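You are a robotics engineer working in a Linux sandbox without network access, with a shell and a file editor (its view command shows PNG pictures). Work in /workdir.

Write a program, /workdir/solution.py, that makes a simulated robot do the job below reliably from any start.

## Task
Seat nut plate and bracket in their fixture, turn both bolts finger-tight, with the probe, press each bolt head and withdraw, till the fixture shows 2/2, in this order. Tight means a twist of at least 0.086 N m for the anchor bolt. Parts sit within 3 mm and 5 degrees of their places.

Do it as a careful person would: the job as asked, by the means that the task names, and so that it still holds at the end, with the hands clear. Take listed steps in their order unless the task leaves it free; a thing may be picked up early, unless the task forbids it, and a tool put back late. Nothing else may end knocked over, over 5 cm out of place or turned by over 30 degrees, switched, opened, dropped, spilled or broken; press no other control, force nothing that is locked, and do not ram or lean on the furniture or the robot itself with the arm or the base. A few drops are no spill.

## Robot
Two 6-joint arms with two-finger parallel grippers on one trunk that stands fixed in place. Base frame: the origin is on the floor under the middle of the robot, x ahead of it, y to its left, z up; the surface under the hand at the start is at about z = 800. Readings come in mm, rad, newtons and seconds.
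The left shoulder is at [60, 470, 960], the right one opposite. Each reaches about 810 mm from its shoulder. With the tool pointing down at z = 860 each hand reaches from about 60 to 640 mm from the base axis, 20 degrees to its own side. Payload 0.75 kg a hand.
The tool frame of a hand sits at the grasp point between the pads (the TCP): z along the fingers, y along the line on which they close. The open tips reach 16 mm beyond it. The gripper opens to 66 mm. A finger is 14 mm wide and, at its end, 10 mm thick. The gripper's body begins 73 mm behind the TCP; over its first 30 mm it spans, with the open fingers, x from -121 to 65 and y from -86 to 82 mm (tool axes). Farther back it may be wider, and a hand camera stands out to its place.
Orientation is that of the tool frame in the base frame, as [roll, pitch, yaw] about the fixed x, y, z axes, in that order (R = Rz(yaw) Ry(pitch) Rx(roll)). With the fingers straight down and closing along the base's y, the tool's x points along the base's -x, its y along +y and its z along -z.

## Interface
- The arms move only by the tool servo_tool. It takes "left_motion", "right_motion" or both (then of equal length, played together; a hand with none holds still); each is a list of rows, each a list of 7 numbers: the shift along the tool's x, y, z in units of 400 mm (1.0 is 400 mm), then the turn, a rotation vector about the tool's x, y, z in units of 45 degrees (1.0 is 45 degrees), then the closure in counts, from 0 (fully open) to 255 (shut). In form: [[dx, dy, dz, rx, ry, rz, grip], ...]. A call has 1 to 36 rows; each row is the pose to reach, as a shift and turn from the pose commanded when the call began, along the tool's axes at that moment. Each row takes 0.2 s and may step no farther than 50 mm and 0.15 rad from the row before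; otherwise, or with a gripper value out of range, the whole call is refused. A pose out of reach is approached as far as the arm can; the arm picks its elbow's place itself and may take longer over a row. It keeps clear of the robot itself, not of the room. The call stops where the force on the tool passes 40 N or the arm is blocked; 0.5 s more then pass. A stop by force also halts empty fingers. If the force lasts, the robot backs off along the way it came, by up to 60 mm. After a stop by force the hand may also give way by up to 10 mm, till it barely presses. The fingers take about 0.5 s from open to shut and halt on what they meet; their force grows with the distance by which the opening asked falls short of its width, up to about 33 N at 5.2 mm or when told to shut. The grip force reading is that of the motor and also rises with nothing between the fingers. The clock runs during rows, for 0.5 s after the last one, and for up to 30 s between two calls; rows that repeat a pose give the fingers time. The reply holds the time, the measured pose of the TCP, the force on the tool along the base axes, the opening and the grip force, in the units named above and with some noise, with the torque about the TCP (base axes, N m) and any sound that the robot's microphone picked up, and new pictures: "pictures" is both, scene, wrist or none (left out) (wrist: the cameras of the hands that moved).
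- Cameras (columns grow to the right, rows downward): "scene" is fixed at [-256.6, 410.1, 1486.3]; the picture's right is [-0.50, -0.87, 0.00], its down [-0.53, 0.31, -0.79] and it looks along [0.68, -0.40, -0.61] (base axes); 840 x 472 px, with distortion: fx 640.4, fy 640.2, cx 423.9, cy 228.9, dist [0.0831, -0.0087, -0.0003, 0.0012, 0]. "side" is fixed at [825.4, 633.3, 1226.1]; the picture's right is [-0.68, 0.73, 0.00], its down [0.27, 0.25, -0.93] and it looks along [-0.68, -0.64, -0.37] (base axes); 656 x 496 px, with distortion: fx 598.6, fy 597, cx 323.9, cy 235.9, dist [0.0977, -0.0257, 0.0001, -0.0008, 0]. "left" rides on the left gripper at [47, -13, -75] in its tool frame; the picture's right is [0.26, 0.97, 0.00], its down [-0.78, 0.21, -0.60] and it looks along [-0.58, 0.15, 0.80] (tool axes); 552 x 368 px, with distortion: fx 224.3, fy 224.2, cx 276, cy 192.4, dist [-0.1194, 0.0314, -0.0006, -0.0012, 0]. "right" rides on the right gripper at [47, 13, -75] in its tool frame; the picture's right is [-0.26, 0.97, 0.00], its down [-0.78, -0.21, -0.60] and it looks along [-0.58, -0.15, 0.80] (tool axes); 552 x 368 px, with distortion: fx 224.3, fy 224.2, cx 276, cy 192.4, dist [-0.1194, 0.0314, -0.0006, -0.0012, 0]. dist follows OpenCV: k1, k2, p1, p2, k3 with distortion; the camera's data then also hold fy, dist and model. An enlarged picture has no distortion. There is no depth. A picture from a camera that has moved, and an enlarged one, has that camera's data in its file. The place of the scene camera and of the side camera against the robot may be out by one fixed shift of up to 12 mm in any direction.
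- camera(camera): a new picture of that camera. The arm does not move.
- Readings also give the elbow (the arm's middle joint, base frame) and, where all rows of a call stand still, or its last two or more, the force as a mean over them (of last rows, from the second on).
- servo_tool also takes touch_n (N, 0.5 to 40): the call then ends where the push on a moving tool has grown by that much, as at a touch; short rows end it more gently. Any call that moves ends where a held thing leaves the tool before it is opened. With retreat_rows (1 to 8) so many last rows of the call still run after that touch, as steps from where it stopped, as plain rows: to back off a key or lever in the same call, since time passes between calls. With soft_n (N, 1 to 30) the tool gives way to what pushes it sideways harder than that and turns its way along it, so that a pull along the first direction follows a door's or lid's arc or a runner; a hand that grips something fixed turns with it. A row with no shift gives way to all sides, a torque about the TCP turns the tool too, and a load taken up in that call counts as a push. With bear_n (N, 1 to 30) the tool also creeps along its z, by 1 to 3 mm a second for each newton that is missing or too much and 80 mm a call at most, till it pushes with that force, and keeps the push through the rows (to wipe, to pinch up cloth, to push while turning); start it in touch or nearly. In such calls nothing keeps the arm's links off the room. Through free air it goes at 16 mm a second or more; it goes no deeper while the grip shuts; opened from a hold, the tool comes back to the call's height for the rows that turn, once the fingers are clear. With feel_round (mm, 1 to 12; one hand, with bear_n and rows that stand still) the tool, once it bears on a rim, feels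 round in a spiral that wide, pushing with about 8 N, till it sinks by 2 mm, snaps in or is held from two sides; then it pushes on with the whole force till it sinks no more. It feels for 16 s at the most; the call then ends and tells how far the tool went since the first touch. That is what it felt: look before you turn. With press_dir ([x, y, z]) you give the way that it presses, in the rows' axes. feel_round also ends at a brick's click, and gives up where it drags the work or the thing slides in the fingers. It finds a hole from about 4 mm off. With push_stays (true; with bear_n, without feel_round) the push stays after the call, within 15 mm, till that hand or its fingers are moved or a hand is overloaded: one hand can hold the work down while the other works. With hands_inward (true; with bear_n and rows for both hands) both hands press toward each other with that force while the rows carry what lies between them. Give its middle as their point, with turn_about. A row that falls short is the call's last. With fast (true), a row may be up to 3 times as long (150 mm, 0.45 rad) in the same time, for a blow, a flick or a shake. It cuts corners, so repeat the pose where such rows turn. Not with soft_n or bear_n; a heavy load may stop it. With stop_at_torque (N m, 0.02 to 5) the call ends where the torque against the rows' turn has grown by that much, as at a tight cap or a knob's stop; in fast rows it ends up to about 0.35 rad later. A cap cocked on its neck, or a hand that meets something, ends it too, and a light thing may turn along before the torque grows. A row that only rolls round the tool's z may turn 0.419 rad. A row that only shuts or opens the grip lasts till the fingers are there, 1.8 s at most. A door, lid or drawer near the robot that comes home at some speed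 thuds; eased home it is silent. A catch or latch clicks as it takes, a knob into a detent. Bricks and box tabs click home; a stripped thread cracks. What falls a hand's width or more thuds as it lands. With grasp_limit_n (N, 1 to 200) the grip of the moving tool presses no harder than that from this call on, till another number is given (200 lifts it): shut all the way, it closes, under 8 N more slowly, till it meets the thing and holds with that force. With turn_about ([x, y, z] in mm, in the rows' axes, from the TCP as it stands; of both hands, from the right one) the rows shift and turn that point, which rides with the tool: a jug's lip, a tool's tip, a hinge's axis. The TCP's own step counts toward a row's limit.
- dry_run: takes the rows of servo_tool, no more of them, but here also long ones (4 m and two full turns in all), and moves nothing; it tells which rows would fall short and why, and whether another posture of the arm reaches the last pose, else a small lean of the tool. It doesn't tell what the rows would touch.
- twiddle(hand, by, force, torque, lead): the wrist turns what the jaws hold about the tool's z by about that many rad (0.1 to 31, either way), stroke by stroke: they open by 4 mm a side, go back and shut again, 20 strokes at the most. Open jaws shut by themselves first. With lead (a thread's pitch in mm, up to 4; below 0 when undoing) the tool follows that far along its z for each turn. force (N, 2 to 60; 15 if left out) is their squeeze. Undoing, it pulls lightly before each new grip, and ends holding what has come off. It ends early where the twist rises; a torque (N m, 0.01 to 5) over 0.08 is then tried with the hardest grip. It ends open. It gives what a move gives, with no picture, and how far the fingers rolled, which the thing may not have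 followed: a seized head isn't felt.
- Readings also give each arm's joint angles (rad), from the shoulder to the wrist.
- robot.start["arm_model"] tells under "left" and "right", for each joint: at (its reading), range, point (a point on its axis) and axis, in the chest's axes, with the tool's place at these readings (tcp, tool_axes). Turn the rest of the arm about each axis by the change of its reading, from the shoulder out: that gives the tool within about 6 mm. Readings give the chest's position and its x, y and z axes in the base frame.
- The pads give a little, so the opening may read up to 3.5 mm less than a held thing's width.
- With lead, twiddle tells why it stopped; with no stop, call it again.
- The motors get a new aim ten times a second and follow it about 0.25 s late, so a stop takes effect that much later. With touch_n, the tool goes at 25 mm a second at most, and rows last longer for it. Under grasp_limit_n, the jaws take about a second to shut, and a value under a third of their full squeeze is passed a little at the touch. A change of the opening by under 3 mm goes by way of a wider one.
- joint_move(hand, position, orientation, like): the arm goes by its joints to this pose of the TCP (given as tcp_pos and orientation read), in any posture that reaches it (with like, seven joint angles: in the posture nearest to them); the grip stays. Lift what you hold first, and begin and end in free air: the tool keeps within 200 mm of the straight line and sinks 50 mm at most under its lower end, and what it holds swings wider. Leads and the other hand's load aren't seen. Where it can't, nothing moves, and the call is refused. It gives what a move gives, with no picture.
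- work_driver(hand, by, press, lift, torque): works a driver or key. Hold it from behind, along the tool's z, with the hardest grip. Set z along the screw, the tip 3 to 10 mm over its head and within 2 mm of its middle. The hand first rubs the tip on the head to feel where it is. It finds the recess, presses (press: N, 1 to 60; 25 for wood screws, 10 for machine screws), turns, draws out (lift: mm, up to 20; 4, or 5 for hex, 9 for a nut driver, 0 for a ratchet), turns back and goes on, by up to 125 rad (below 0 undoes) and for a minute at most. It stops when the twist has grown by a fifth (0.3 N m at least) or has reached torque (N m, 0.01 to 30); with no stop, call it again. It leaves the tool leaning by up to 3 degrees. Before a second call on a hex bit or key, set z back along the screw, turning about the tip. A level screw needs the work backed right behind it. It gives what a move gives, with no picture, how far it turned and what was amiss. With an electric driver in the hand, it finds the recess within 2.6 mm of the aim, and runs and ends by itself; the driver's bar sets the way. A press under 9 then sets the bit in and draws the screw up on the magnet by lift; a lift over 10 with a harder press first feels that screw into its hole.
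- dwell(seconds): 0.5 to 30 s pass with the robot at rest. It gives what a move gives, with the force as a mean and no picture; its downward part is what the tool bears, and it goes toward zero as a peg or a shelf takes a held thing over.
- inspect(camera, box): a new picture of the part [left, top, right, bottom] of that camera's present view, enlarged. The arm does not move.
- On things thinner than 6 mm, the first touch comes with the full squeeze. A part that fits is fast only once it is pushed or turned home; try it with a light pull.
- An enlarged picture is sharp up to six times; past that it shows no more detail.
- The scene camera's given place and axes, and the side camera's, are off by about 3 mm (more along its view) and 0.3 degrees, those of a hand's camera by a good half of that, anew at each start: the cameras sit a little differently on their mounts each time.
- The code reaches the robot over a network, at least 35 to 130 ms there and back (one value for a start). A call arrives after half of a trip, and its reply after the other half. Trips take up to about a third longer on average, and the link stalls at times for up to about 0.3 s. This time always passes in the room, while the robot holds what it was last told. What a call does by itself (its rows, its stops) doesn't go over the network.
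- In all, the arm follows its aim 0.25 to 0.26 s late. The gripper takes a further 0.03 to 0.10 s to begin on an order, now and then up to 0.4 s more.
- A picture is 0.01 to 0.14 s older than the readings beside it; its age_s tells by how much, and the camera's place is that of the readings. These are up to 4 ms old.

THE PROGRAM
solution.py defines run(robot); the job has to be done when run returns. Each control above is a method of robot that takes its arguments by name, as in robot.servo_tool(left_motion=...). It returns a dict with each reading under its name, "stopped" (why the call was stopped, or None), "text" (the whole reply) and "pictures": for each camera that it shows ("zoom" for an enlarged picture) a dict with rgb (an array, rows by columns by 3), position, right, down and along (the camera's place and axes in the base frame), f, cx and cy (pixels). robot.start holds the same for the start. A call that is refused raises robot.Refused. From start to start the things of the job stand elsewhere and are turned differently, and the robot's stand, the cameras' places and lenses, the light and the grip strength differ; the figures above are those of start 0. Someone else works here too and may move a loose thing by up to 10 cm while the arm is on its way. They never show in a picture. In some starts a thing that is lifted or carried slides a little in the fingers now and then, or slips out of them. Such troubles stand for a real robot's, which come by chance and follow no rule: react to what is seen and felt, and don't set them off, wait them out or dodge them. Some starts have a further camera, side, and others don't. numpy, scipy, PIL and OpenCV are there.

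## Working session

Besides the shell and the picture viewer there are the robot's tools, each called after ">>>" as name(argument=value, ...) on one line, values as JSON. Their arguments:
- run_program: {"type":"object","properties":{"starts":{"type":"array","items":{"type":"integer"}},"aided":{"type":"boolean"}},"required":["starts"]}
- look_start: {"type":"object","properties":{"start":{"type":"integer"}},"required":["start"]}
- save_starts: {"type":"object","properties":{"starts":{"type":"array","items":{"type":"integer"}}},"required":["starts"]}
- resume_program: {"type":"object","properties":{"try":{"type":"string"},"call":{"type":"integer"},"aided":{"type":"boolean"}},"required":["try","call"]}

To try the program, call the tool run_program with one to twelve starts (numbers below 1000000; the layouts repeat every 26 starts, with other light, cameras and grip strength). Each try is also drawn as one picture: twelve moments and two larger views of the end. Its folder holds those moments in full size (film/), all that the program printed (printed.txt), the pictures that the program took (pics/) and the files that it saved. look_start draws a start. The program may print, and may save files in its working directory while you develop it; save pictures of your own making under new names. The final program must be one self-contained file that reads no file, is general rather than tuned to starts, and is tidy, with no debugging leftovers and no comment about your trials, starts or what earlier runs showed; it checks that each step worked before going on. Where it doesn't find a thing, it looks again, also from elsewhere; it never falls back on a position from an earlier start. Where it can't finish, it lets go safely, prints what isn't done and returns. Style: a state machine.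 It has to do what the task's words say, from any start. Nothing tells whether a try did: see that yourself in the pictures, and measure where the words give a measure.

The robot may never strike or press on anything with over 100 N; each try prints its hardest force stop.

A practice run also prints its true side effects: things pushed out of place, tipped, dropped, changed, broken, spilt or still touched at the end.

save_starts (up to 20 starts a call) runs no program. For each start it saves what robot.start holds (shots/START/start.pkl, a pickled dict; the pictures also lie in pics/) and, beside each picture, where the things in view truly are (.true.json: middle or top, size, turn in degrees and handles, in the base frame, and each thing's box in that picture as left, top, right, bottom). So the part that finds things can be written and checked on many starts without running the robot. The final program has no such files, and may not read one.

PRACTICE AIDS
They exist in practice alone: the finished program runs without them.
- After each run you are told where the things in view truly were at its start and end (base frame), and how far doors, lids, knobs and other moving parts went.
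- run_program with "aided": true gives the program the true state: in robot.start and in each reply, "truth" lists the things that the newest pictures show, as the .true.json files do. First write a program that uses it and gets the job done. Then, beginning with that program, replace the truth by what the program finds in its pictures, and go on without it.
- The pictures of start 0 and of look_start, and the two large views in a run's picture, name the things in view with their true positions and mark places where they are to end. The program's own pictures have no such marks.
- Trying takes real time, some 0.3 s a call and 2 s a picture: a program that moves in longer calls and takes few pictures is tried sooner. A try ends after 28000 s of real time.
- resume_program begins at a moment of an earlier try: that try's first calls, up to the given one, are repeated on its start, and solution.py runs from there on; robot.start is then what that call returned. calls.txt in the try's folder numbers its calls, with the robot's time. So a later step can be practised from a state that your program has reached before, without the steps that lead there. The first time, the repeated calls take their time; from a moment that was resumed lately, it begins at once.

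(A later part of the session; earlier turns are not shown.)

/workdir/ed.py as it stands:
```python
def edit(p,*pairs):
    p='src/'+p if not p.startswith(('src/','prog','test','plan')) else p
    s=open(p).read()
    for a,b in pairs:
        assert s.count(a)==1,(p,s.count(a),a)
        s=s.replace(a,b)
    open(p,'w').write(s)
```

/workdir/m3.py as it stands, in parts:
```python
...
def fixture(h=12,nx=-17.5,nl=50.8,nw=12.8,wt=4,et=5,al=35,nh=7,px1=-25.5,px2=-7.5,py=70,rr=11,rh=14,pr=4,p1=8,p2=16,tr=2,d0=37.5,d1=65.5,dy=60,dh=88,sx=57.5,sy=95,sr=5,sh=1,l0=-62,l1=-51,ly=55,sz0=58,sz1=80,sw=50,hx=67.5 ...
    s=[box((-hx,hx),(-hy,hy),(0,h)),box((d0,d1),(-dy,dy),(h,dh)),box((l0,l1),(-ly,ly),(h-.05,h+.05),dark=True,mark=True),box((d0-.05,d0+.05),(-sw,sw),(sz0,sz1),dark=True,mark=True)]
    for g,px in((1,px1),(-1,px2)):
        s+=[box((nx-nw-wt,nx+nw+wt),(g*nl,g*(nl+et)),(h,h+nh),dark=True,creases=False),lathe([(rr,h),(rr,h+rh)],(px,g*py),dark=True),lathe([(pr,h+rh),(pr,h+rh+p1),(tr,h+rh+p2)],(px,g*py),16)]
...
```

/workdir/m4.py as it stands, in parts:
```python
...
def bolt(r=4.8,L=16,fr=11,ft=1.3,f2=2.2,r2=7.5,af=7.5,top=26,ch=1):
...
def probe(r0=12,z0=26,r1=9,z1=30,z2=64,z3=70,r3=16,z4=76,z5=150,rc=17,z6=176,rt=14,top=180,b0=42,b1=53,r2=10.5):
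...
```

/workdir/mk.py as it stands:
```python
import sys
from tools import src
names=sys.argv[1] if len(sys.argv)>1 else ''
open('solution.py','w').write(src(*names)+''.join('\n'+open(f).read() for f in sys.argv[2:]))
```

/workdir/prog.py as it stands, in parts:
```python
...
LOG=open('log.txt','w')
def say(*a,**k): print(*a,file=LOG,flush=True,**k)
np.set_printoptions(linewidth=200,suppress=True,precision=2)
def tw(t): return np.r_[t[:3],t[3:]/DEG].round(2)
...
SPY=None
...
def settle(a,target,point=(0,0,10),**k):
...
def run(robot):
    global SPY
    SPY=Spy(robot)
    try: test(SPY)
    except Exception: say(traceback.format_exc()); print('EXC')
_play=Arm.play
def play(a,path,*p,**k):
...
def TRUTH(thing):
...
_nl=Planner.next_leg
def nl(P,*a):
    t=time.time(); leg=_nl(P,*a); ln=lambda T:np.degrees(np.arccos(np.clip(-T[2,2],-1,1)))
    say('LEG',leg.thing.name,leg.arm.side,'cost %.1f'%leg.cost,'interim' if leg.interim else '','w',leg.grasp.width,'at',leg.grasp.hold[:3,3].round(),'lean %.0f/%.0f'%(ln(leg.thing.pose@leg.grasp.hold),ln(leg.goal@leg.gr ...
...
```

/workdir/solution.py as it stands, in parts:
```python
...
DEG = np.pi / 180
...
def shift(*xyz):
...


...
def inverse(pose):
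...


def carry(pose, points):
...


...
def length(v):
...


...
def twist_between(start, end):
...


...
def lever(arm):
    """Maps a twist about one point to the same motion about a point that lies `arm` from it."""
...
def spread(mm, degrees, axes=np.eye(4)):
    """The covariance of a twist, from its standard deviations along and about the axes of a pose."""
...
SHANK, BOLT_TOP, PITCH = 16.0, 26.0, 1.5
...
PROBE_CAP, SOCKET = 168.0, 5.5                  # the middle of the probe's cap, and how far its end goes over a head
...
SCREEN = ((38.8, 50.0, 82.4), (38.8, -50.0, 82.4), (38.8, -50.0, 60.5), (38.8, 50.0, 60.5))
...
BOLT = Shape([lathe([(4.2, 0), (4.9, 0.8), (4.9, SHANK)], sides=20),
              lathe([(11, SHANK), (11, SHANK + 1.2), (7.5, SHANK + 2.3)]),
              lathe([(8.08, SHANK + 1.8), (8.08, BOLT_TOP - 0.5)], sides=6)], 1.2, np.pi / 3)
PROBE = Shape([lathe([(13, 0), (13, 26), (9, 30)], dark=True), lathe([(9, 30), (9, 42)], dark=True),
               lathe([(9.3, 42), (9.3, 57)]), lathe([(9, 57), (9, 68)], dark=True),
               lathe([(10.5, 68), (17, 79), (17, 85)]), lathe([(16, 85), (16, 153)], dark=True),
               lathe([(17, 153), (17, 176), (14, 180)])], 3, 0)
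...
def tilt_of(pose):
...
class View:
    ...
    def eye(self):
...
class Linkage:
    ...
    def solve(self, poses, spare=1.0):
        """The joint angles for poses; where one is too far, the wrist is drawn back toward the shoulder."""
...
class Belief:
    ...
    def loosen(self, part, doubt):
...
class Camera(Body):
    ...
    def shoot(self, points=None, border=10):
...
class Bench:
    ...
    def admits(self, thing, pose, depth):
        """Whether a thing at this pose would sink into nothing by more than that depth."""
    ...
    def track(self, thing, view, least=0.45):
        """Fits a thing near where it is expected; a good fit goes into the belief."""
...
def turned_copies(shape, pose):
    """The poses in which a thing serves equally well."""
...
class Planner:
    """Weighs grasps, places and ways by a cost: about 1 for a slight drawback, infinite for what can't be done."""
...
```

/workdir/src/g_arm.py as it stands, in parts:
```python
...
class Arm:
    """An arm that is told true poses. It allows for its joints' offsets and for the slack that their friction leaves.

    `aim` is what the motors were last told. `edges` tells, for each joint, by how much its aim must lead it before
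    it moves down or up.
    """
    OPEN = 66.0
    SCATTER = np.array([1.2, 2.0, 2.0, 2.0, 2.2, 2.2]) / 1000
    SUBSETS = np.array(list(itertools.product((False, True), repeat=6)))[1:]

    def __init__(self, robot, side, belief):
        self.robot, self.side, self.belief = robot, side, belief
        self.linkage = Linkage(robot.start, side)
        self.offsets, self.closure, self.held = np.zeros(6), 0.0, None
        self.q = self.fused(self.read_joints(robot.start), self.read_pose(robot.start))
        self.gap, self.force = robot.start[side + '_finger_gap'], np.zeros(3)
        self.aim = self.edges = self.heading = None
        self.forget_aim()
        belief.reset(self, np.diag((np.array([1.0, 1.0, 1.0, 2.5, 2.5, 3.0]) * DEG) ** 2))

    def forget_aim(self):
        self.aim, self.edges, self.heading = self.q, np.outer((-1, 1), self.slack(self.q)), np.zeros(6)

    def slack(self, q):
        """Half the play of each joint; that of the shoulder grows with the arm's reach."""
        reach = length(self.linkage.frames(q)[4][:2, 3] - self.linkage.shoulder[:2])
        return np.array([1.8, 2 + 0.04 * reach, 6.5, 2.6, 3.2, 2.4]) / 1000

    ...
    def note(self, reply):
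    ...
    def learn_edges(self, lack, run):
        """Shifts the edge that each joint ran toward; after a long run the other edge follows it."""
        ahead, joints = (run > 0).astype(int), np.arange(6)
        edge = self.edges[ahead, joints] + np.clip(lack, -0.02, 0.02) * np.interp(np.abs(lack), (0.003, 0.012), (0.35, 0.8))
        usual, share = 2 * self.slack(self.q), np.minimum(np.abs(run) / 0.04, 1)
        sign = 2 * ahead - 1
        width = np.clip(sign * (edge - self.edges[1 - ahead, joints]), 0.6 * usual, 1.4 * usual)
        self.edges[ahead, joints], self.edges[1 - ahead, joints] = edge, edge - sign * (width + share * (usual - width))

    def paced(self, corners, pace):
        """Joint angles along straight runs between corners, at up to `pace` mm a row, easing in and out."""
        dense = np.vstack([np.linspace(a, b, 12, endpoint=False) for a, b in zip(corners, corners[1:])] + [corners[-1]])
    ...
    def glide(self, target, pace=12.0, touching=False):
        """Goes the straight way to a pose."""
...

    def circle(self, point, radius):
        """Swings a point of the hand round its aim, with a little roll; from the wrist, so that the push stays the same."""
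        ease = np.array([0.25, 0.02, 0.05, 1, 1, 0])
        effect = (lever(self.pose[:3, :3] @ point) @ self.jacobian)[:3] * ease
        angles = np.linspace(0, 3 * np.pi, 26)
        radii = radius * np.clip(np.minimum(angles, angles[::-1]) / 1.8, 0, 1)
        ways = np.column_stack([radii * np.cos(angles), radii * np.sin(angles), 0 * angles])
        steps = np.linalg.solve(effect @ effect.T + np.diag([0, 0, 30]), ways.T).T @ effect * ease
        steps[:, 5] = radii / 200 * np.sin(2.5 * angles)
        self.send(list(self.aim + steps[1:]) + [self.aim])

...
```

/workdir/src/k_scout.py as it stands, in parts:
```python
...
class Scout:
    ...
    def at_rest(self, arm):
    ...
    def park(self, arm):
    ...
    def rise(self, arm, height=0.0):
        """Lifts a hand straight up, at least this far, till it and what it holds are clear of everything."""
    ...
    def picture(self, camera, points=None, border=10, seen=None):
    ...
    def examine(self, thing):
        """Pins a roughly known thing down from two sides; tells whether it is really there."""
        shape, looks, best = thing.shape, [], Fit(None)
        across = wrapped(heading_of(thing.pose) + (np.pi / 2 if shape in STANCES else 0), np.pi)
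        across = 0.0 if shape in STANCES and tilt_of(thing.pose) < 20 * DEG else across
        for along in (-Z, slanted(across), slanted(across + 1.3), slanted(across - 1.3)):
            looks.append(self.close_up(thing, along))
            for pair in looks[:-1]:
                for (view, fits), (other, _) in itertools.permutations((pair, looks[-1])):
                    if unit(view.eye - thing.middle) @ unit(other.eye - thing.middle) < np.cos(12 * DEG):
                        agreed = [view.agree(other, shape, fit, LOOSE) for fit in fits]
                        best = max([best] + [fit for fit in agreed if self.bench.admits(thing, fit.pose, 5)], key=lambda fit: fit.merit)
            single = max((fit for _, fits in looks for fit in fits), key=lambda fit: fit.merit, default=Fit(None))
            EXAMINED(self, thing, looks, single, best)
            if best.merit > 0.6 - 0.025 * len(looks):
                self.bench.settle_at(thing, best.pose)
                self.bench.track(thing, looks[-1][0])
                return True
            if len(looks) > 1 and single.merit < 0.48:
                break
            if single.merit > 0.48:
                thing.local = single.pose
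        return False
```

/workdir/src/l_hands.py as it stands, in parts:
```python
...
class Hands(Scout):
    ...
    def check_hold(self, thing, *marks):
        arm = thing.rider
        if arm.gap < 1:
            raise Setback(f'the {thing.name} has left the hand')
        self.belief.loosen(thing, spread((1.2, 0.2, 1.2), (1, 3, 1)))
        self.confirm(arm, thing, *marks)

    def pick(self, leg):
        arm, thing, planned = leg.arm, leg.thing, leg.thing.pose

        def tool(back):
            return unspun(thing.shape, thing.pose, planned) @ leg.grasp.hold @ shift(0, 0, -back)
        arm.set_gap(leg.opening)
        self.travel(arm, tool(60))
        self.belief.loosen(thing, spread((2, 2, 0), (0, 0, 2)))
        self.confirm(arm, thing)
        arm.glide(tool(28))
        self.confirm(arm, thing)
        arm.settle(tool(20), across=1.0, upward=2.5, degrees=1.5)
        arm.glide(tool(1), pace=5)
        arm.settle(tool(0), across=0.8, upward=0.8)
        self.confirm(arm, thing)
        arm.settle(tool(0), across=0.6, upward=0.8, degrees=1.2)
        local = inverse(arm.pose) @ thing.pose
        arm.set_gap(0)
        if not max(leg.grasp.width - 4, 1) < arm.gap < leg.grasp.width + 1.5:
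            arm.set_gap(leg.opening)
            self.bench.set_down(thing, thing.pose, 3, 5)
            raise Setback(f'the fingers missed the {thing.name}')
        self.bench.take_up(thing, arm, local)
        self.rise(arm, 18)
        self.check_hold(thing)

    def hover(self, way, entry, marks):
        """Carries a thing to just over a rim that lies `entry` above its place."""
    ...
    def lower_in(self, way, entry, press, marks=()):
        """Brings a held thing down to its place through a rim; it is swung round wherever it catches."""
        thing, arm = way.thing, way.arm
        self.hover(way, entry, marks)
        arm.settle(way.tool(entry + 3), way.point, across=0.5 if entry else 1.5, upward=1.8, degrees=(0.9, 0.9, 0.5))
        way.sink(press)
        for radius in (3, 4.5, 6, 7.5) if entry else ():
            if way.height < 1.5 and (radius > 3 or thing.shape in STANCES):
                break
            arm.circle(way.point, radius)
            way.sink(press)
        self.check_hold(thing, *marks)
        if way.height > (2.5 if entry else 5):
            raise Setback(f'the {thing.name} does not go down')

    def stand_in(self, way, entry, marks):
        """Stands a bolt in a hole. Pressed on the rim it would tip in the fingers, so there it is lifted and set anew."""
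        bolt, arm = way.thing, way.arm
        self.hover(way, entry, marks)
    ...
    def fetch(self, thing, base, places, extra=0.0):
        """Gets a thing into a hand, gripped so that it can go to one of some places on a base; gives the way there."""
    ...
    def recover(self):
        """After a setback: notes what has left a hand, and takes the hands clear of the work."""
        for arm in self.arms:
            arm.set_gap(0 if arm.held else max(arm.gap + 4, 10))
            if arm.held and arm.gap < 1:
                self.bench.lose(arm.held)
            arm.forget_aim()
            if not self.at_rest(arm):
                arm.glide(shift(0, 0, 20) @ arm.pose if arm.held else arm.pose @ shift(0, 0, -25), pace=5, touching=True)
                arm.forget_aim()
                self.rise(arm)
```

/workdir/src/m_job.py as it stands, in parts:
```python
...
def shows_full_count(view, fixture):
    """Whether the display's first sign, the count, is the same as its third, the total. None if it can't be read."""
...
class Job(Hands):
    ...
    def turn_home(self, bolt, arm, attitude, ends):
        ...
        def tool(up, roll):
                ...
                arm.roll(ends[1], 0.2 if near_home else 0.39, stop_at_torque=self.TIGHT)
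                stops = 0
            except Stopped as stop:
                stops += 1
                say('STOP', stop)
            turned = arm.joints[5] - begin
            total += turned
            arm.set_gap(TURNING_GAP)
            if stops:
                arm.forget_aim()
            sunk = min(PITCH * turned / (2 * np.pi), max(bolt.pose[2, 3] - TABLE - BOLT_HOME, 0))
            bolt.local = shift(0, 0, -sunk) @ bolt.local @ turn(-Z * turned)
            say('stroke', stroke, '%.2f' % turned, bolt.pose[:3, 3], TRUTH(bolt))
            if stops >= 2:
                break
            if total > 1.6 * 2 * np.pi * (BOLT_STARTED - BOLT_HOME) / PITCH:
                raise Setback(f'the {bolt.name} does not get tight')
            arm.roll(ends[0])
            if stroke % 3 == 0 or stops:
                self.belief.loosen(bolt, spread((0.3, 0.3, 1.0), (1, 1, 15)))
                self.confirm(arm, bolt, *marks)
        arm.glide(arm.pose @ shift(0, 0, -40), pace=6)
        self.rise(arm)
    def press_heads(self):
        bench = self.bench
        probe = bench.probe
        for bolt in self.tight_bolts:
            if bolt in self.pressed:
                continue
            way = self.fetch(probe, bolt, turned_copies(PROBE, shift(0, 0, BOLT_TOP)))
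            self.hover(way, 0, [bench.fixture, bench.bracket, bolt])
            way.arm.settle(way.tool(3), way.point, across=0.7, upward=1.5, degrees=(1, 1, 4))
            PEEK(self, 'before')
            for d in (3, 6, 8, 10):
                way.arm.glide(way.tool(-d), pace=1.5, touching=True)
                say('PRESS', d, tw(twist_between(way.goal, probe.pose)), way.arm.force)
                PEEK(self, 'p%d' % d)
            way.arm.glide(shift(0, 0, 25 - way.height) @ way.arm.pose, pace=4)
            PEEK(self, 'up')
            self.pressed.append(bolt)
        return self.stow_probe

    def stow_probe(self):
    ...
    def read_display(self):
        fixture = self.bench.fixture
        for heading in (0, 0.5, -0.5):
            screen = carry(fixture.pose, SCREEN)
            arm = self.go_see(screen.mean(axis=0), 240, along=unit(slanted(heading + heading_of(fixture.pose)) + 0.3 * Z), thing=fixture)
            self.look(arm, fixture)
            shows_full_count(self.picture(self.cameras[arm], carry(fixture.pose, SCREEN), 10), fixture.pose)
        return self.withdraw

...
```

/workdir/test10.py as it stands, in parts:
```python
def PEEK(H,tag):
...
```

```bash
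cd /workdir && python - <<'E'
from ed import edit
edit('g_arm.py',
("""    SUBSETS = ""","""    MOST_BIAS = np.array([15, 45, 35, 15, 20, 15]) / 1000
    DEFT = np.array([0.25, 0.02, 1, 1, 1, 0])      # how readily each joint is used for fine moves
    SUBSETS = """),
('''    def slack(self, q):''','''    def start_afresh(self):
        """Tells the motors outright to stay where they are, so that their aim is known again."""
        pose = self.linkage.tool(self.q)
        self.note(self.robot.joint_move(hand=self.side, position=pose[:3, 3].tolist(),
                                        orientation=Rotation.from_matrix(pose[:3, :3]).as_euler('xyz').tolist(),
                                        like=np.insert(self.q * self.linkage.senses, 2, 0).tolist()))
        self.forget_aim()
        self.aim = self.linkage.solve(pose, spare=0.01)

    def slack(self, q):'''),
("""edge - sign * (width + share * (usual - width))
""","""edge - sign * (width + share * (usual - width))
        bias = self.edges.mean(axis=0)
        self.edges += np.clip(bias, -self.MOST_BIAS, self.MOST_BIAS) - bias
"""),
('''    def circle(self, point, radius):''','''    def nudge(self, target, point, touching=False):
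        """Brings a point of the hand a little way to its target, sparing the shoulder, which has the most play."""
        effect, miss = (lever(self.pose[:3, :3] @ point) @ self.jacobian)[:3] * self.DEFT, self.miss(target, point)[:3]
        step = np.linalg.solve(effect @ effect.T + 100 * np.eye(3), miss) @ effect * self.DEFT
        self.play(np.linspace(self.joints, self.joints + step, int(length(miss) / 1.5) + 2)[1:], touching)

    def circle(self, point, radius):'''),
)
s=open('src/g_arm.py').read()
s=s.replace("""        pose = self.linkage.tool(self.q)
        self.note(self.robot.joint_move""","""        aim, pose = self.q, self.linkage.tool(self.q)
        self.note(self.robot.joint_move""").replace("like=np.insert(self.q * self.linkage.senses, 2, 0)","like=np.insert(aim * self.linkage.senses, 2, 0)").replace("        self.aim = self.linkage.solve(pose, spare=0.01)\n","        self.aim = aim\n")
open('src/g_arm.py','w').write(s)
edit('k_scout.py',
("best = max([best] + [fit for fit in agreed if self.bench.admits(thing, fit.pose, 5)], key=lambda fit: fit.merit)",
 "sound = [fit for fit in agreed if fit.seen > 0.3 and self.bench.admits(thing, fit.pose, 5)]\n                        best = max([best, *sound], key=lambda fit: fit.merit)"),
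)
edit('l_hands.py',
("        self.belief.loosen(thing, spread((1.2, 0.2, 1.2), (1, 3, 1)))","        self.belief.loosen(thing, spread((1.0, 0.2, 1.0), (0.3, 0.6, 1)) if thing.shape is BOLT else spread((1.2, 0.2, 1.2), (1, 3, 1)))"),
("leg.grasp.width + 1.5:","leg.grasp.width + 2:"),
("""        self.hover(way, entry, marks)
        for aside in [(0, 0)] * 2 + [(1.3 * np.cos(a), 1.3 * np.sin(a)) for a in np.arange(5) * 144 * DEG]:
            self.check_hold(bolt, *marks)
            arm.settle(way.tool(entry + 2, aside), way.point, across=0.4, upward=0.9, degrees=(1.5, 1.5, 4))
            for up in (entry - 1.2, 0.8, -0.7):
                arm.glide(way.tool(up, aside), pace=1.2, touching=True)
                say('   STAND', aside, up, tw(twist_between(way.goal, bolt.pose)), arm.force)
                if way.height > up + 1.8:
                    break
            self.check_hold(bolt)
            say('   STOOD', tw(twist_between(way.goal, bolt.pose)), way.height, tilt_of(bolt.pose) / DEG, TRUTH(bolt))
            if way.height < 2 and tilt_of(bolt.pose) < 7 * DEG:
                return
            arm.glide(shift(0, 0, entry + 4 - way.height) @ arm.pose, pace=2)
""","""        self.hover(way, entry + 3, marks)
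        for aside in [(0, 0)] + [(1.6 * np.cos(a), 1.6 * np.sin(a)) for a in np.arange(5) * 144 * DEG]:
            arm.settle(way.tool(entry + 7, aside), way.point, across=1.2, upward=2, degrees=(1.2, 1.2, 4))
            self.check_hold(bolt, *marks)
            for _ in range(7):
                arm.nudge(way.tool(max(min(way.height - 0.4, entry + 2.5), entry + 1), aside), way.point)
                if way.height < entry + 3.2 and length(arm.miss(way.tool(0, aside), way.point)[:2]) < 0.55:
                    break
            say('   OVER', np.round(aside, 1), tw(twist_between(way.goal, bolt.pose)), TRUTH(bolt))
            for up in (entry - 1, 1, -1.5, -2.5):
                arm.nudge(way.tool(max(up, way.height - 4), aside), way.point, touching=True)
                say('   STAND', up, tw(twist_between(way.goal, bolt.pose)), arm.force)
            self.check_hold(bolt)
            say('   STOOD', tw(twist_between(way.goal, bolt.pose)), way.height, tilt_of(bolt.pose) / DEG, TRUTH(bolt))
            if way.height < 2.1:
                return
            arm.glide(shift(0, 0, entry + 12 - way.height) @ arm.pose, pace=3)
"""),
("""            arm.forget_aim()
            if not self.at_rest(arm):
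                arm.glide(shift(0, 0, 20) @ arm.pose if arm.held else arm.pose @ shift(0, 0, -25), pace=5, touching=True)
                arm.forget_aim()
                self.rise(arm)
""","""            if not self.at_rest(arm):
                arm.glide(shift(0, 0, 20) @ arm.pose if arm.held else arm.pose @ shift(0, 0, -25), pace=5, touching=True)
                with contextlib.suppress(self.robot.Refused):
                    arm.start_afresh()
                self.rise(arm)
"""),
)
edit('m_job.py',
("""            if stops:
                arm.forget_aim()
""",""),
("""            way = self.fetch(probe, bolt, turned_copies(PROBE, shift(0, 0, BOLT_TOP)))
            self.hover(way, 0, [bench.fixture, bench.bracket, bolt])
            way.arm.settle(way.tool(3), way.point, across=0.7, upward=1.5, degrees=(1, 1, 4))
            PEEK(self, 'before')
            for d in (3, 6, 8, 10):
                way.arm.glide(way.tool(-d), pace=1.5, touching=True)
                say('PRESS', d, tw(twist_between(way.goal, probe.pose)), way.arm.force)
                PEEK(self, 'p%d' % d)
            way.arm.glide(shift(0, 0, 25 - way.height) @ way.arm.pose, pace=4)
            PEEK(self, 'up')
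            self.pressed.append(bolt)
        return self.stow_probe
""","""            way = self.fetch(probe, bolt, turned_copies(PROBE, shift(0, 0, BOLT_TOP - SOCKET)))
            self.hover(way, SOCKET, [bench.fixture, bench.bracket, bolt])
            way.arm.settle(way.tool(SOCKET + 3), way.point, across=0.7, upward=1.5, degrees=(1, 1, 4))
            say('PRESS over', tw(twist_between(way.goal, probe.pose)), TRUTH(probe), TRUTH(bolt))
            for d in (-3, 0, 2, 4, 7):
                way.arm.glide(way.tool(-d), pace=1.5, touching=True)
                say('PRESS', d, tw(twist_between(way.goal, probe.pose)), way.arm.force)
                if d >= 0:
                    PEEK(self, 'p%d' % d)
            self.check_hold(probe)
            say('PRESS end', tw(twist_between(way.goal, probe.pose)), TRUTH(probe))
            way.arm.glide(shift(0, 0, 30 - way.height) @ way.arm.pose, pace=4)
            PEEK(self, 'up')
            self.pressed.append(bolt)
        return self.stow_probe
"""),
("""        fixture = self.bench.fixture
        for heading in (0, 0.5, -0.5):""","""        fixture = self.bench.fixture
        for arm in self.arms:
            self.park(arm)
        self.bench.track(fixture, self.fixed_cameras[0].shoot(carry(fixture.pose, fixture.shape.corners), 25))
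        shows_full_count(self.picture(self.fixed_cameras[0], carry(fixture.pose, SCREEN), 10), fixture.pose)
        for heading in (0.3,):"""),
)
s=open('prog.py').read()
s=s.replace("def say(*a,**k): print(*a,file=LOG,flush=True,**k)","""T0=time.time(); NSET=0
class Abort(BaseException): pass
def say(*a,**k):
    global NSET
    if a and a[0]=='STATE': a=a+('%.0f min'%((time.time()-T0)/60),)
    print(*a,file=LOG,flush=True,**k)
    NSET+=bool(a) and isinstance(a[0],str) and a[0]=='SETBACK'
    if NSET>MAXSET or time.time()-T0>60*MAXMIN: raise Abort()
MAXSET,MAXMIN=5,60""")
s=s.replace("    except Exception: say(traceback.format_exc()); print('EXC')","    except Abort: print('ABORT')\n    except Exception: LOG.write(traceback.format_exc()); LOG.flush(); print('EXC')")
s=s.replace("if a and a[0]=='STATE'","if a and isinstance(a[0],str) and a[0]=='STATE'")
s=s.replace("    t=time.time(); leg=_nl(P,*a);","    pickle.dump(dict(things=[(t.name,t.pose if t.found else None,t.examined,t in P.bench.loose) for t in P.bench.things],arms=[(x.q,x.offsets) for x in P.arms],thing=a[0].name,goals=a[1],extra=a[2]),open('leg%03d.pkl'%SPY.n,'wb'))\n    t=time.time(); leg=_nl(P,*a);")
s+='''
_ef=Planner.end_for
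def ef(P,thing,*a):
    g=_ef(P,thing,*a); say('   ENDFOR',thing.name,'NONE' if g is None else (g[:3,3]-P.bench.fixture.pose[:3,3]).round(),'hold',inverse(thing.local)[:3,3].round(1),'tilt %.1f'%(tilt_of(thing.pose)/DEG)); return g
Planner.end_for=ef
'''
open('prog.py','w').write(s)
E
grep -n "def recover" -A16 src/l_hands.py; python mk.py abcdefghijklm prog.py test10.py && python -c "import ast;ast.parse(open('solution.py').read())" && python -m pyflakes solution.py 2>/dev/null | head
```

```text
196:    def recover(self):
197-        """After a setback: notes what has left a hand, and takes the hands clear of the work."""
198-        for arm in self.arms:
199-            arm.set_gap(0 if arm.held else max(arm.gap + 4, 10))
200-            if arm.held and arm.gap < 1:
201-                self.bench.lose(arm.held)
202-            if not self.at_rest(arm):
203-                arm.glide(shift(0, 0, 20) @ arm.pose if arm.held else arm.pose @ shift(0, 0, -25), pace=5, touching=True)
204-                with contextlib.suppress(self.robot.Refused):
205-                    arm.start_afresh()
206-                self.rise(arm)
```

```bash
cd /workdir && python - <<'E'
from ed import edit
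edit('g_arm.py',
("        self.aim = self.edges = self.heading = None\n","        self.aim, self.edges, self.heading = None, np.zeros((2, 6)), None\n"),
("        self.aim, self.edges, self.heading = self.q, np.outer((-1, 1), self.slack(self.q)), np.zeros(6)",
 "        sag = self.edges.mean(axis=0) * (0, 0.8, 0.8, 0, 0, 0)\n        self.aim, self.edges, self.heading = self.q, sag + np.outer((-1, 1), self.slack(self.q)), np.zeros(6)"))
E
python mk.py abcdefghijklm prog.py test10.py && python -c "exec(open('solution.py').read())" && rm -f log.txt
```

```text
(no output)
```

>>> run_program(starts=[1,10,18,2,6,16,13,17], aided=true)

```text
start 1: the program ran to its end; ended at 1940 s after 716 calls; force stops 0; side effects: none; picture: runs/035_start1/film.png
truly, at the start (base frame, mm): nut plate middle [347.0, 129.0, 807.0], turned -143.0 degrees; anchor bracket middle [413.0, 261.0, 819.0], turned 145.0 degrees; anchor bolt middle [514.0, -76.0, 813.0], turned 123.0 degrees; anchor bolt middle [297.0, 2.0, 813.0], turned 58.0 degrees; probe middle [488.0, -250.0, 890.0], turned -152.0 degrees; bracket fixture middle [408.0, -10.0, 844.0], turned -90.0 degrees; bolt block middle [355.0, -200.0, 811.0], turned -90.0 degrees; left nest clamp middle [655.0, 231.0, 882.0], turned to 0.0 degrees (shut 0.0, open 100.0); alignment pin middle [595.0, 300.0, 827.0], turned -70.0 degrees; shop rag middle [423.0, -442.0, 801.0]; right nest clamp middle [655.0, -251.0, 882.0], turned to 0.0 degrees (shut 0.0, open 100.0); alignment pin middle [595.0, 335.0, 827.0], turned -90.0 degrees; right bench drawer middle [440.0, -50.0, 677.0], slid to 0.0 (shut 0.0, open 330.0); seat pan middle [679.0, -10.0, 843.0], turned -90.0 degrees; flange bolt middle [595.0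, 415.0, 826.0], turned -44.0 degrees
truly, at the end (base frame, mm): nut plate middle [390.0, -10.0, 823.0], turned 90.0 degrees; anchor bracket middle [399.0, -9.0, 848.0], turned -90.0 degrees; anchor bolt middle [391.0, -39.0, 841.0], turned -56.0 degrees; anchor bolt middle [390.0, 20.0, 830.0], turned 23.0 degrees; probe middle [488.0, -250.0, 890.0], turned -152.0 degrees; bracket fixture middle [408.0, -10.0, 844.0], turned -90.0 degrees; bolt block middle [355.0, -200.0, 811.0], turned -90.0 degrees; seat pan middle [679.0, -10.0, 843.0], turned -90.0 degrees; right bench drawer middle [440.0, -50.0, 677.0], slid to 0.0 (shut 0.0, open 330.0); right nest clamp middle [655.0, -251.0, 882.0], turned to 0.0 degrees (shut 0.0, open 100.0); left nest clamp middle [655.0, 231.0, 882.0], turned to 0.0 degrees (shut 0.0, open 100.0); shop rag middle [423.0, -442.0, 801.0]; alignment pin middle [595.0, 300.0, 827.0], turned -70.0 degrees; flange bolt middle [595.0, 460.0, 826.0], turned -67.0 degrees; flange bolt middle [595.0, 415.0, 826.0], turned -44.0 degrees; alignment pin middle [595.0, 335.0, 827.0], turned -90.0 degrees
truly, parts that move: left nest clamp turns from 0 (shut) to 100 (open) degrees: 0 at the start, 0 to 0 on the way, 0 at the end; right nest clamp turns from 0 (shut) to 100 (open) degrees: 0 at the start, 0 to 0 on the way, 0 at the end; right bench drawer slides from 0 (shut) to 330 (open) mm: 0 at the start, 0 to 0 on the way, 0 at the end; test bolt turns from 0 (shut) to 790 (open) degrees: 0 at the start, 0 to 0 on the way, 0 at the end
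ABORT

start 10: the program ran to its end; ended at 1208 s after 553 calls; force stops 0; side effects: none; picture: runs/035_start10/film.png
truly, at the start (base frame, mm): nut plate middle [332.0, 404.0, 807.0], turned 28.0 degrees; anchor bracket middle [448.0, 494.0, 819.0], turned -98.0 degrees; anchor bolt middle [462.0, 229.0, 813.0], turned 103.0 degrees; anchor bolt middle [366.0, 96.0, 813.0], turned -75.0 degrees; probe middle [307.0, -63.0, 890.0], turned -99.0 degrees; bracket fixture middle [358.0, 240.0, 844.0], turned -90.0 degrees; shop rag middle [373.0, -192.0, 801.0]; left nest clamp middle [605.0, 481.0, 882.0], turned to 0.0 degrees (shut 0.0, open 100.0); battery charger plug middle [740.0, -280.0, 940.0], turned -90.0 degrees; alignment pin middle [545.0, 550.0, 827.0], turned -70.0 degrees; battery charger middle [660.0, -240.0, 823.0], turned -90.0 degrees; seat pan middle [629.0, 240.0, 843.0], turned -90.0 degrees; bolt block middle [305.0, 50.0, 811.0], turned -90.0 degrees; alignment pin middle [545.0, 585.0, 827.0], turned -90.0 degrees; battery charger cord middle [710.0, -275.0, 828.0]
truly, at the end (base frame, mm): nut plate middle [340.0, 240.0, 819.0], turned -91.0 degrees; anchor bracket middle [347.0, 240.0, 845.0], turned -90.0 degrees; anchor bolt middle [340.0, 270.0, 827.0], turned 83.0 degrees; anchor bolt middle [340.0, 210.0, 827.0], turned -38.0 degrees; probe middle [415.0, 51.0, 898.0], turned -80.0 degrees; bracket fixture middle [358.0, 240.0, 844.0], turned -90.0 degrees; left nest clamp middle [605.0, 481.0, 882.0], turned to 0.0 degrees (shut 0.0, open 100.0); alignment pin middle [545.0, 550.0, 827.0], turned -70.0 degrees; alignment pin middle [545.0, 585.0, 827.0], turned -90.0 degrees; shop rag middle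 [373.0, -192.0, 801.0]; flange bolt middle [545.0, 665.0, 826.0], turned -44.0 degrees; flange bolt middle [545.0, 710.0, 826.0], turned -67.0 degrees; flange bolt middle [580.0, 665.0, 826.0], turned 25.0 degrees
truly, parts that move: left nest clamp turns from 0 (shut) to 100 (open) degrees: 0 at the start, 0 to 0 on the way, 0 at the end; right nest clamp turns from 0 (shut) to 100 (open) degrees: 0 at the start, 0 to 0 on the way, 0 at the end; right bench drawer slides from 0 (shut) to 330 (open) mm: 0 at the start, 0 to 0 on the way, 0 at the end; test bolt turns from 0 (shut) to 790 (open) degrees: 0 at the start, 0 to 0 on the way, 0 at the end
Not done: heads pressed and 2/2 shown

start 18: the program ran to its end; ended at 841 s after 298 calls; force stops 0; side effects: none; picture: runs/035_start18/film.png
truly, at the start (base frame, mm): nut plate middle [285.0, 228.0, 807.0], turned 83.0 degrees; anchor bracket middle [397.0, 335.0, 819.0], turned 59.0 degrees; anchor bolt middle [436.0, 141.0, 813.0], turned -126.0 degrees; anchor bolt middle [455.0, -228.0, 813.0], turned 171.0 degrees; probe middle [448.0, -56.0, 890.0], turned 138.0 degrees; bracket fixture middle [358.0, 40.0, 844.0], turned -90.0 degrees; bolt block middle [305.0, -150.0, 811.0], turned -90.0 degrees; left nest clamp middle [605.0, 281.0, 882.0], turned to 0.0 degrees (shut 0.0, open 100.0); alignment pin middle [545.0, 350.0, 827.0], turned -70.0 degrees; right nest clamp middle [605.0, -201.0, 882.0], turned to 0.0 degrees (shut 0.0, open 100.0); right bench drawer middle [390.0, 0.0, 677.0], slid to 0.0 (shut 0.0, open 330.0); alignment pin middle [545.0, 385.0, 827.0], turned -90.0 degrees; seat pan middle [629.0, 40.0, 843.0], turned -90.0 degrees; shop rag middle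 [373.0, -392.0, 801.0]; flange bolt middle [545.0, 465.0, 826.0], turned -44.0 degrees
truly, at the end (base frame, mm): nut plate middle [340.0, 41.0, 819.0], turned 90.0 degrees; anchor bracket middle [347.0, 40.0, 845.0], turned -90.0 degrees; anchor bolt middle [340.0, 71.0, 827.0], turned -112.0 degrees; anchor bolt middle [455.0, -228.0, 813.0], turned 171.0 degrees; probe middle [326.0, 458.0, 890.0], turned -168.0 degrees; bracket fixture middle [358.0, 40.0, 844.0], turned -90.0 degrees; shop rag middle [373.0, -392.0, 801.0]; flange bolt middle [545.0, 465.0, 826.0], turned -44.0 degrees; flange bolt middle [545.0, 510.0, 826.0], turned -67.0 degrees; flange bolt middle [545.0, 555.0, 826.0], turned -90.0 degrees; alignment pin middle [545.0, 385.0, 827.0], turned -90.0 degrees; flange bolt middle [580.0, 465.0, 826.0], turned 25.0 degrees; alignment pin middle [545.0, 350.0, 827.0], turned -70.0 degrees; flange bolt middle [580.0, 555.0, 826.0], turned -21.0 degrees; bolt block middle [305.0, -150.0, 811.0], turned -90.0 degrees; bolt tray middle [580.0, 510.0, 818.0], turned -90.0 degrees
truly, parts that move: left nest clamp turns from 0 (shut) to 100 (open) degrees: 0 at the start, 0 to 0 on the way, 0 at the end; right nest clamp turns from 0 (shut) to 100 (open) degrees: 0 at the start, 0 to 0 on the way, 0 at the end; right bench drawer slides from 0 (shut) to 330 (open) mm: 0 at the start, 0 to 0 on the way, 0 at the end
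ABORT

start 2: the program ran to its end; ended at 1176 s after 561 calls; force stops 0; side effects: none; picture: runs/035_start2/film.png
truly, at the start (base frame, mm): nut plate middle [294.0, 80.0, 807.0], turned -91.0 degrees; anchor bracket middle [414.0, 274.0, 819.0], turned -71.0 degrees; anchor bolt middle [506.0, -306.0, 813.0], turned 133.0 degrees; anchor bolt middle [348.0, -304.0, 813.0], turned 30.0 degrees; probe middle [412.0, -275.0, 890.0], turned 158.0 degrees; bracket fixture middle [407.0, -10.0, 844.0], turned -90.0 degrees; bolt block middle [355.0, -200.0, 811.0], turned -90.0 degrees; right bench drawer middle [440.0, -50.0, 677.0], slid to 0.0 (shut 0.0, open 330.0); shop rag middle [423.0, -442.0, 801.0]
truly, at the end (base frame, mm): nut plate middle [390.0, -10.0, 819.0], turned -90.0 degrees; anchor bracket middle [398.0, -10.0, 845.0], turned -90.0 degrees; anchor bolt middle [390.0, -40.0, 827.0], turned -52.0 degrees; anchor bolt middle [390.0, 20.0, 827.0], turned 54.0 degrees; probe middle [466.0, -199.0, 898.0], turned -163.0 degrees; bracket fixture middle [407.0, -10.0, 844.0], turned -90.0 degrees; shop rag middle [423.0, -442.0, 801.0]; bolt block middle [355.0, -200.0, 811.0], turned -90.0 degrees; flange bolt middle [595.0, 505.0, 826.0], turned -90.0 degrees; alignment pin middle [595.0, 335.0, 827.0], turned -90.0 degrees
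truly, parts that move: right bench drawer slides from 0 (shut) to 330 (open) mm: 0 at the start, 0 to 0 on the way, 0 at the end; left nest clamp turns from 0 (shut) to 100 (open) degrees: 0 at the start, 0 to 0 on the way, 0 at the end; right nest clamp turns from 0 (shut) to 100 (open) degrees: 0 at the start, 0 to 0 on the way, 0 at the end; test bolt turns from 0 (shut) to 790 (open) degrees: 0 at the start, 0 to 0 on the way, 0 at the end
Not done: heads pressed and 2/2 shown

start 6: the program ran to its end; ended at 1219 s after 577 calls; force stops 0; side effects: none; picture: runs/035_start6/film.png
truly, at the start (base frame, mm): nut plate middle [512.0, 204.0, 807.0], turned -10.0 degrees; anchor bracket middle [452.0, 348.0, 819.0], turned -56.0 degrees; anchor bolt middle [492.0, -81.0, 813.0], turned -46.0 degrees; anchor bolt middle [352.0, 80.0, 813.0], turned -33.0 degrees; probe middle [402.0, -253.0, 890.0], turned 76.0 degrees; bracket fixture middle [458.0, 40.0, 844.0], turned -90.0 degrees; bolt block middle [405.0, -150.0, 811.0], turned -90.0 degrees; right bench drawer middle [490.0, 0.0, 677.0], slid to 0.0 (shut 0.0, open 330.0); left nest clamp middle [705.0, 280.0, 882.0], turned to 0.0 degrees (shut 0.0, open 100.0); shop rag middle [473.0, -392.0, 801.0]; alignment pin middle [645.0, 350.0, 827.0], turned -70.0 degrees
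truly, at the end (base frame, mm): nut plate middle [440.0, 39.0, 819.0], turned -89.0 degrees; anchor bracket middle [447.0, 40.0, 845.0], turned -90.0 degrees; anchor bolt middle [440.0, 9.0, 827.0], turned 140.0 degrees; anchor bolt middle [439.0, 69.0, 827.0], turned -33.0 degrees; probe middle [514.0, -151.0, 898.0], turned 108.0 degrees; bracket fixture middle [458.0, 40.0, 844.0], turned -90.0 degrees; shop rag middle [473.0, -392.0, 801.0]; bolt block middle [405.0, -150.0, 811.0], turned -90.0 degrees; flange bolt middle [645.0, 465.0, 826.0], turned -44.0 degrees; flange bolt middle [645.0, 510.0, 826.0], turned -67.0 degrees
truly, parts that move: right bench drawer slides from 0 (shut) to 330 (open) mm: 0 at the start, 0 to 0 on the way, 0 at the end; left nest clamp turns from 0 (shut) to 100 (open) degrees: 0 at the start, 0 to 0 on the way, 0 at the end; right nest clamp turns from 0 (shut) to 100 (open) degrees: 0 at the start, 0 to 0 on the way, 0 at the end; test bolt turns from 0 (shut) to 790 (open) degrees: 0 at the start, 0 to 0 on the way, 0 at the end
Not done: heads pressed and 2/2 shown

start 16: the program ran to its end; ended at 1390 s after 636 calls; force stops 0; side effects: none; picture: runs/035_start16/film.png
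truly, at the start (base frame, mm): nut plate middle [353.0, -47.0, 807.0], turned -178.0 degrees; anchor bracket middle [478.0, 80.0, 819.0], turned -68.0 degrees; anchor bolt middle [526.0, -250.0, 813.0], turned -132.0 degrees; anchor bolt middle [535.0, -395.0, 813.0], turned -67.0 degrees; probe middle [311.0, -243.0, 890.0], turned -2.0 degrees; bracket fixture middle [407.0, -210.0, 844.0], turned -90.0 degrees; bolt block middle [355.0, -400.0, 811.0], turned -90.0 degrees; alignment pin middle [595.0, 100.0, 827.0], turned -70.0 degrees; left nest clamp middle [655.0, 30.0, 882.0], turned to 0.0 degrees (shut 0.0, open 100.0); alignment pin middle [595.0, 135.0, 827.0], turned -90.0 degrees; flange bolt middle [595.0, 215.0, 826.0], turned -44.0 degrees
truly, at the end (base frame, mm): nut plate middle [390.0, -210.0, 819.0], turned -91.0 degrees; anchor bracket middle [397.0, -210.0, 845.0], turned -90.0 degrees; anchor bolt middle [390.0, -180.0, 827.0], turned -140.0 degrees; anchor bolt middle [390.0, -240.0, 827.0], turned -126.0 degrees; probe middle [465.0, -398.0, 898.0], turned -34.0 degrees; bracket fixture middle [407.0, -210.0, 844.0], turned -90.0 degrees; bolt block middle [355.0, -400.0, 811.0], turned -90.0 degrees; shop rag middle [423.0, -642.0, 801.0]; cordless nutrunner middle [670.0, 570.0, 953.0], turned -90.0 degrees; right nest clamp middle [655.0, -451.0, 882.0], turned to 0.0 degrees (shut 0.0, open 100.0); test bolt middle [650.0, 425.0, 856.0], turned to 0.0 degrees (shut 0.0, open 790.0)
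truly, parts that move: left nest clamp turns from 0 (shut) to 100 (open) degrees: 0 at the start, 0 to 0 on the way, 0 at the end; test bolt turns from 0 (shut) to 790 (open) degrees: 0 at the start, 0 to 0 on the way, 0 at the end; right bench drawer slides from 0 (shut) to 330 (open) mm: 0 at the start, 0 to 0 on the way, 0 at the end; right nest clamp turns from 0 (shut) to 100 (open) degrees: 0 at the start, 0 to 0 on the way, 0 at the end; direction switch slides from 0 (shut) to 12 (open) mm: 0 at the start, 0 to 0 on the way, 0 at the end
Not done: heads pressed and 2/2 shown

start 13: the program ran to its end; ended at 743 s after 301 calls; force stops 0; side effects: anchor bolt1 is still touched; picture: runs/035_start13/film.png
truly, at the start (base frame, mm): nut plate middle [415.0, 304.0, 807.0], turned 72.0 degrees; anchor bracket middle [518.0, 231.0, 819.0], turned -94.0 degrees; anchor bolt middle [531.0, -104.0, 813.0], turned -48.0 degrees; anchor bolt middle [440.0, 140.0, 813.0], turned 109.0 degrees; probe middle [488.0, -281.0, 890.0], turned 40.0 degrees; bracket fixture middle [457.0, -10.0, 844.0], turned -90.0 degrees; bolt block middle [405.0, -200.0, 811.0], turned -90.0 degrees; left nest clamp middle [705.0, 230.0, 882.0], turned to 0.0 degrees (shut 0.0, open 100.0); alignment pin middle [645.0, 300.0, 827.0], turned -70.0 degrees; shop rag middle [473.0, -442.0, 801.0]; alignment pin middle [645.0, 335.0, 827.0], turned -90.0 degrees; right bench drawer middle [490.0, -50.0, 677.0], slid to 0.0 (shut 0.0, open 330.0)
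truly, at the end (base frame, mm): nut plate middle [441.0, -10.0, 819.0], turned 90.0 degrees; anchor bracket middle [447.0, -10.0, 845.0], turned -90.0 degrees; anchor bolt middle [531.0, -104.0, 813.0], turned -48.0 degrees; anchor bolt middle [431.0, 32.0, 847.0], turned -128.0 degrees; probe middle [488.0, -281.0, 890.0], turned 40.0 degrees; bracket fixture middle [457.0, -10.0, 844.0], turned -90.0 degrees; right bench drawer middle [490.0, -50.0, 677.0], slid to 0.0 (shut 0.0, open 330.0); bolt block middle [405.0, -200.0, 811.0], turned -90.0 degrees; seat pan middle [729.0, -10.0, 843.0], turned -90.0 degrees; left nest clamp middle [705.0, 230.0, 882.0], turned to 0.0 degrees (shut 0.0, open 100.0); alignment pin middle [645.0, 300.0, 827.0], turned -70.0 degrees; shop rag middle [473.0, -442.0, 801.0]; alignment pin middle [645.0, 335.0, 827.0], turned -90.0 degrees; right nest clamp middle [705.0, -251.0, 882.0], turned to 0.0 degrees (shut 0.0, open 100.0); flange bolt middle [645.0, 415.0, 826.0], turned -44.0 degrees
truly, parts that move: left nest clamp turns from 0 (shut) to 100 (open) degrees: 0 at the start, 0 to 0 on the way, 0 at the end; right bench drawer slides from 0 (shut) to 330 (open) mm: 0 at the start, 0 to 0 on the way, 0 at the end; right nest clamp turns from 0 (shut) to 100 (open) degrees: 0 at the start, 0 to 0 on the way, 0 at the end
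ABORT

start 17: the program ran to its end; ended at 1426 s after 686 calls; force stops 3, the hardest at 40 N; side effects: none; picture: runs/035_start17/film.png
truly, at the start (base frame, mm): nut plate middle [412.0, 238.0, 807.0], turned 52.0 degrees; anchor bracket middle [537.0, 215.0, 819.0], turned -80.0 degrees; anchor bolt middle [446.0, -197.0, 813.0], turned 21.0 degrees; anchor bolt middle [422.0, 52.0, 813.0], turned 50.0 degrees; probe middle [517.0, -156.0, 876.0], turned 92.0 degrees; bracket fixture middle [458.0, -60.0, 844.0], turned -90.0 degrees; bolt block middle [405.0, -250.0, 811.0], turned -90.0 degrees; alignment pin middle [645.0, 250.0, 827.0], turned -70.0 degrees; right bench drawer middle [490.0, -100.0, 677.0], slid to 0.0 (shut 0.0, open 330.0); left nest clamp middle [705.0, 181.0, 882.0], turned to 0.0 degrees (shut 0.0, open 100.0); alignment pin middle [645.0, 285.0, 827.0], turned -90.0 degrees; right nest clamp middle [705.0, -301.0, 882.0], turned to 0.0 degrees (shut 0.0, open 100.0); shop rag middle [473.0, -492.0, 801.0]; flange bolt middle [645.0, 365.0, 826.0], turned -44.0 degrees
truly, at the end (base frame, mm): nut plate middle [440.0, -59.0, 819.0], turned 90.0 degrees; anchor bracket middle [447.0, -60.0, 845.0], turned -90.0 degrees; anchor bolt middle [440.0, -89.0, 827.0], turned 30.0 degrees; anchor bolt middle [440.0, -29.0, 827.0], turned 55.0 degrees; probe middle [515.0, -250.0, 898.0], turned -23.0 degrees; bracket fixture middle [458.0, -60.0, 844.0], turned -90.0 degrees; shop rag middle [473.0, -492.0, 801.0]; bolt block middle [405.0, -250.0, 811.0], turned -90.0 degrees; flange bolt middle [645.0, 455.0, 826.0], turned -90.0 degrees
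truly, parts that move: right bench drawer slides from 0 (shut) to 330 (open) mm: 0 at the start, 0 to 0 on the way, 0 at the end; left nest clamp turns from 0 (shut) to 100 (open) degrees: 0 at the start, 0 to 0 on the way, 0 at the end; right nest clamp turns from 0 (shut) to 100 (open) degrees: 0 at the start, 0 to 0 on the way, 0 at the end
Not done: heads pressed and 2/2 shown
```

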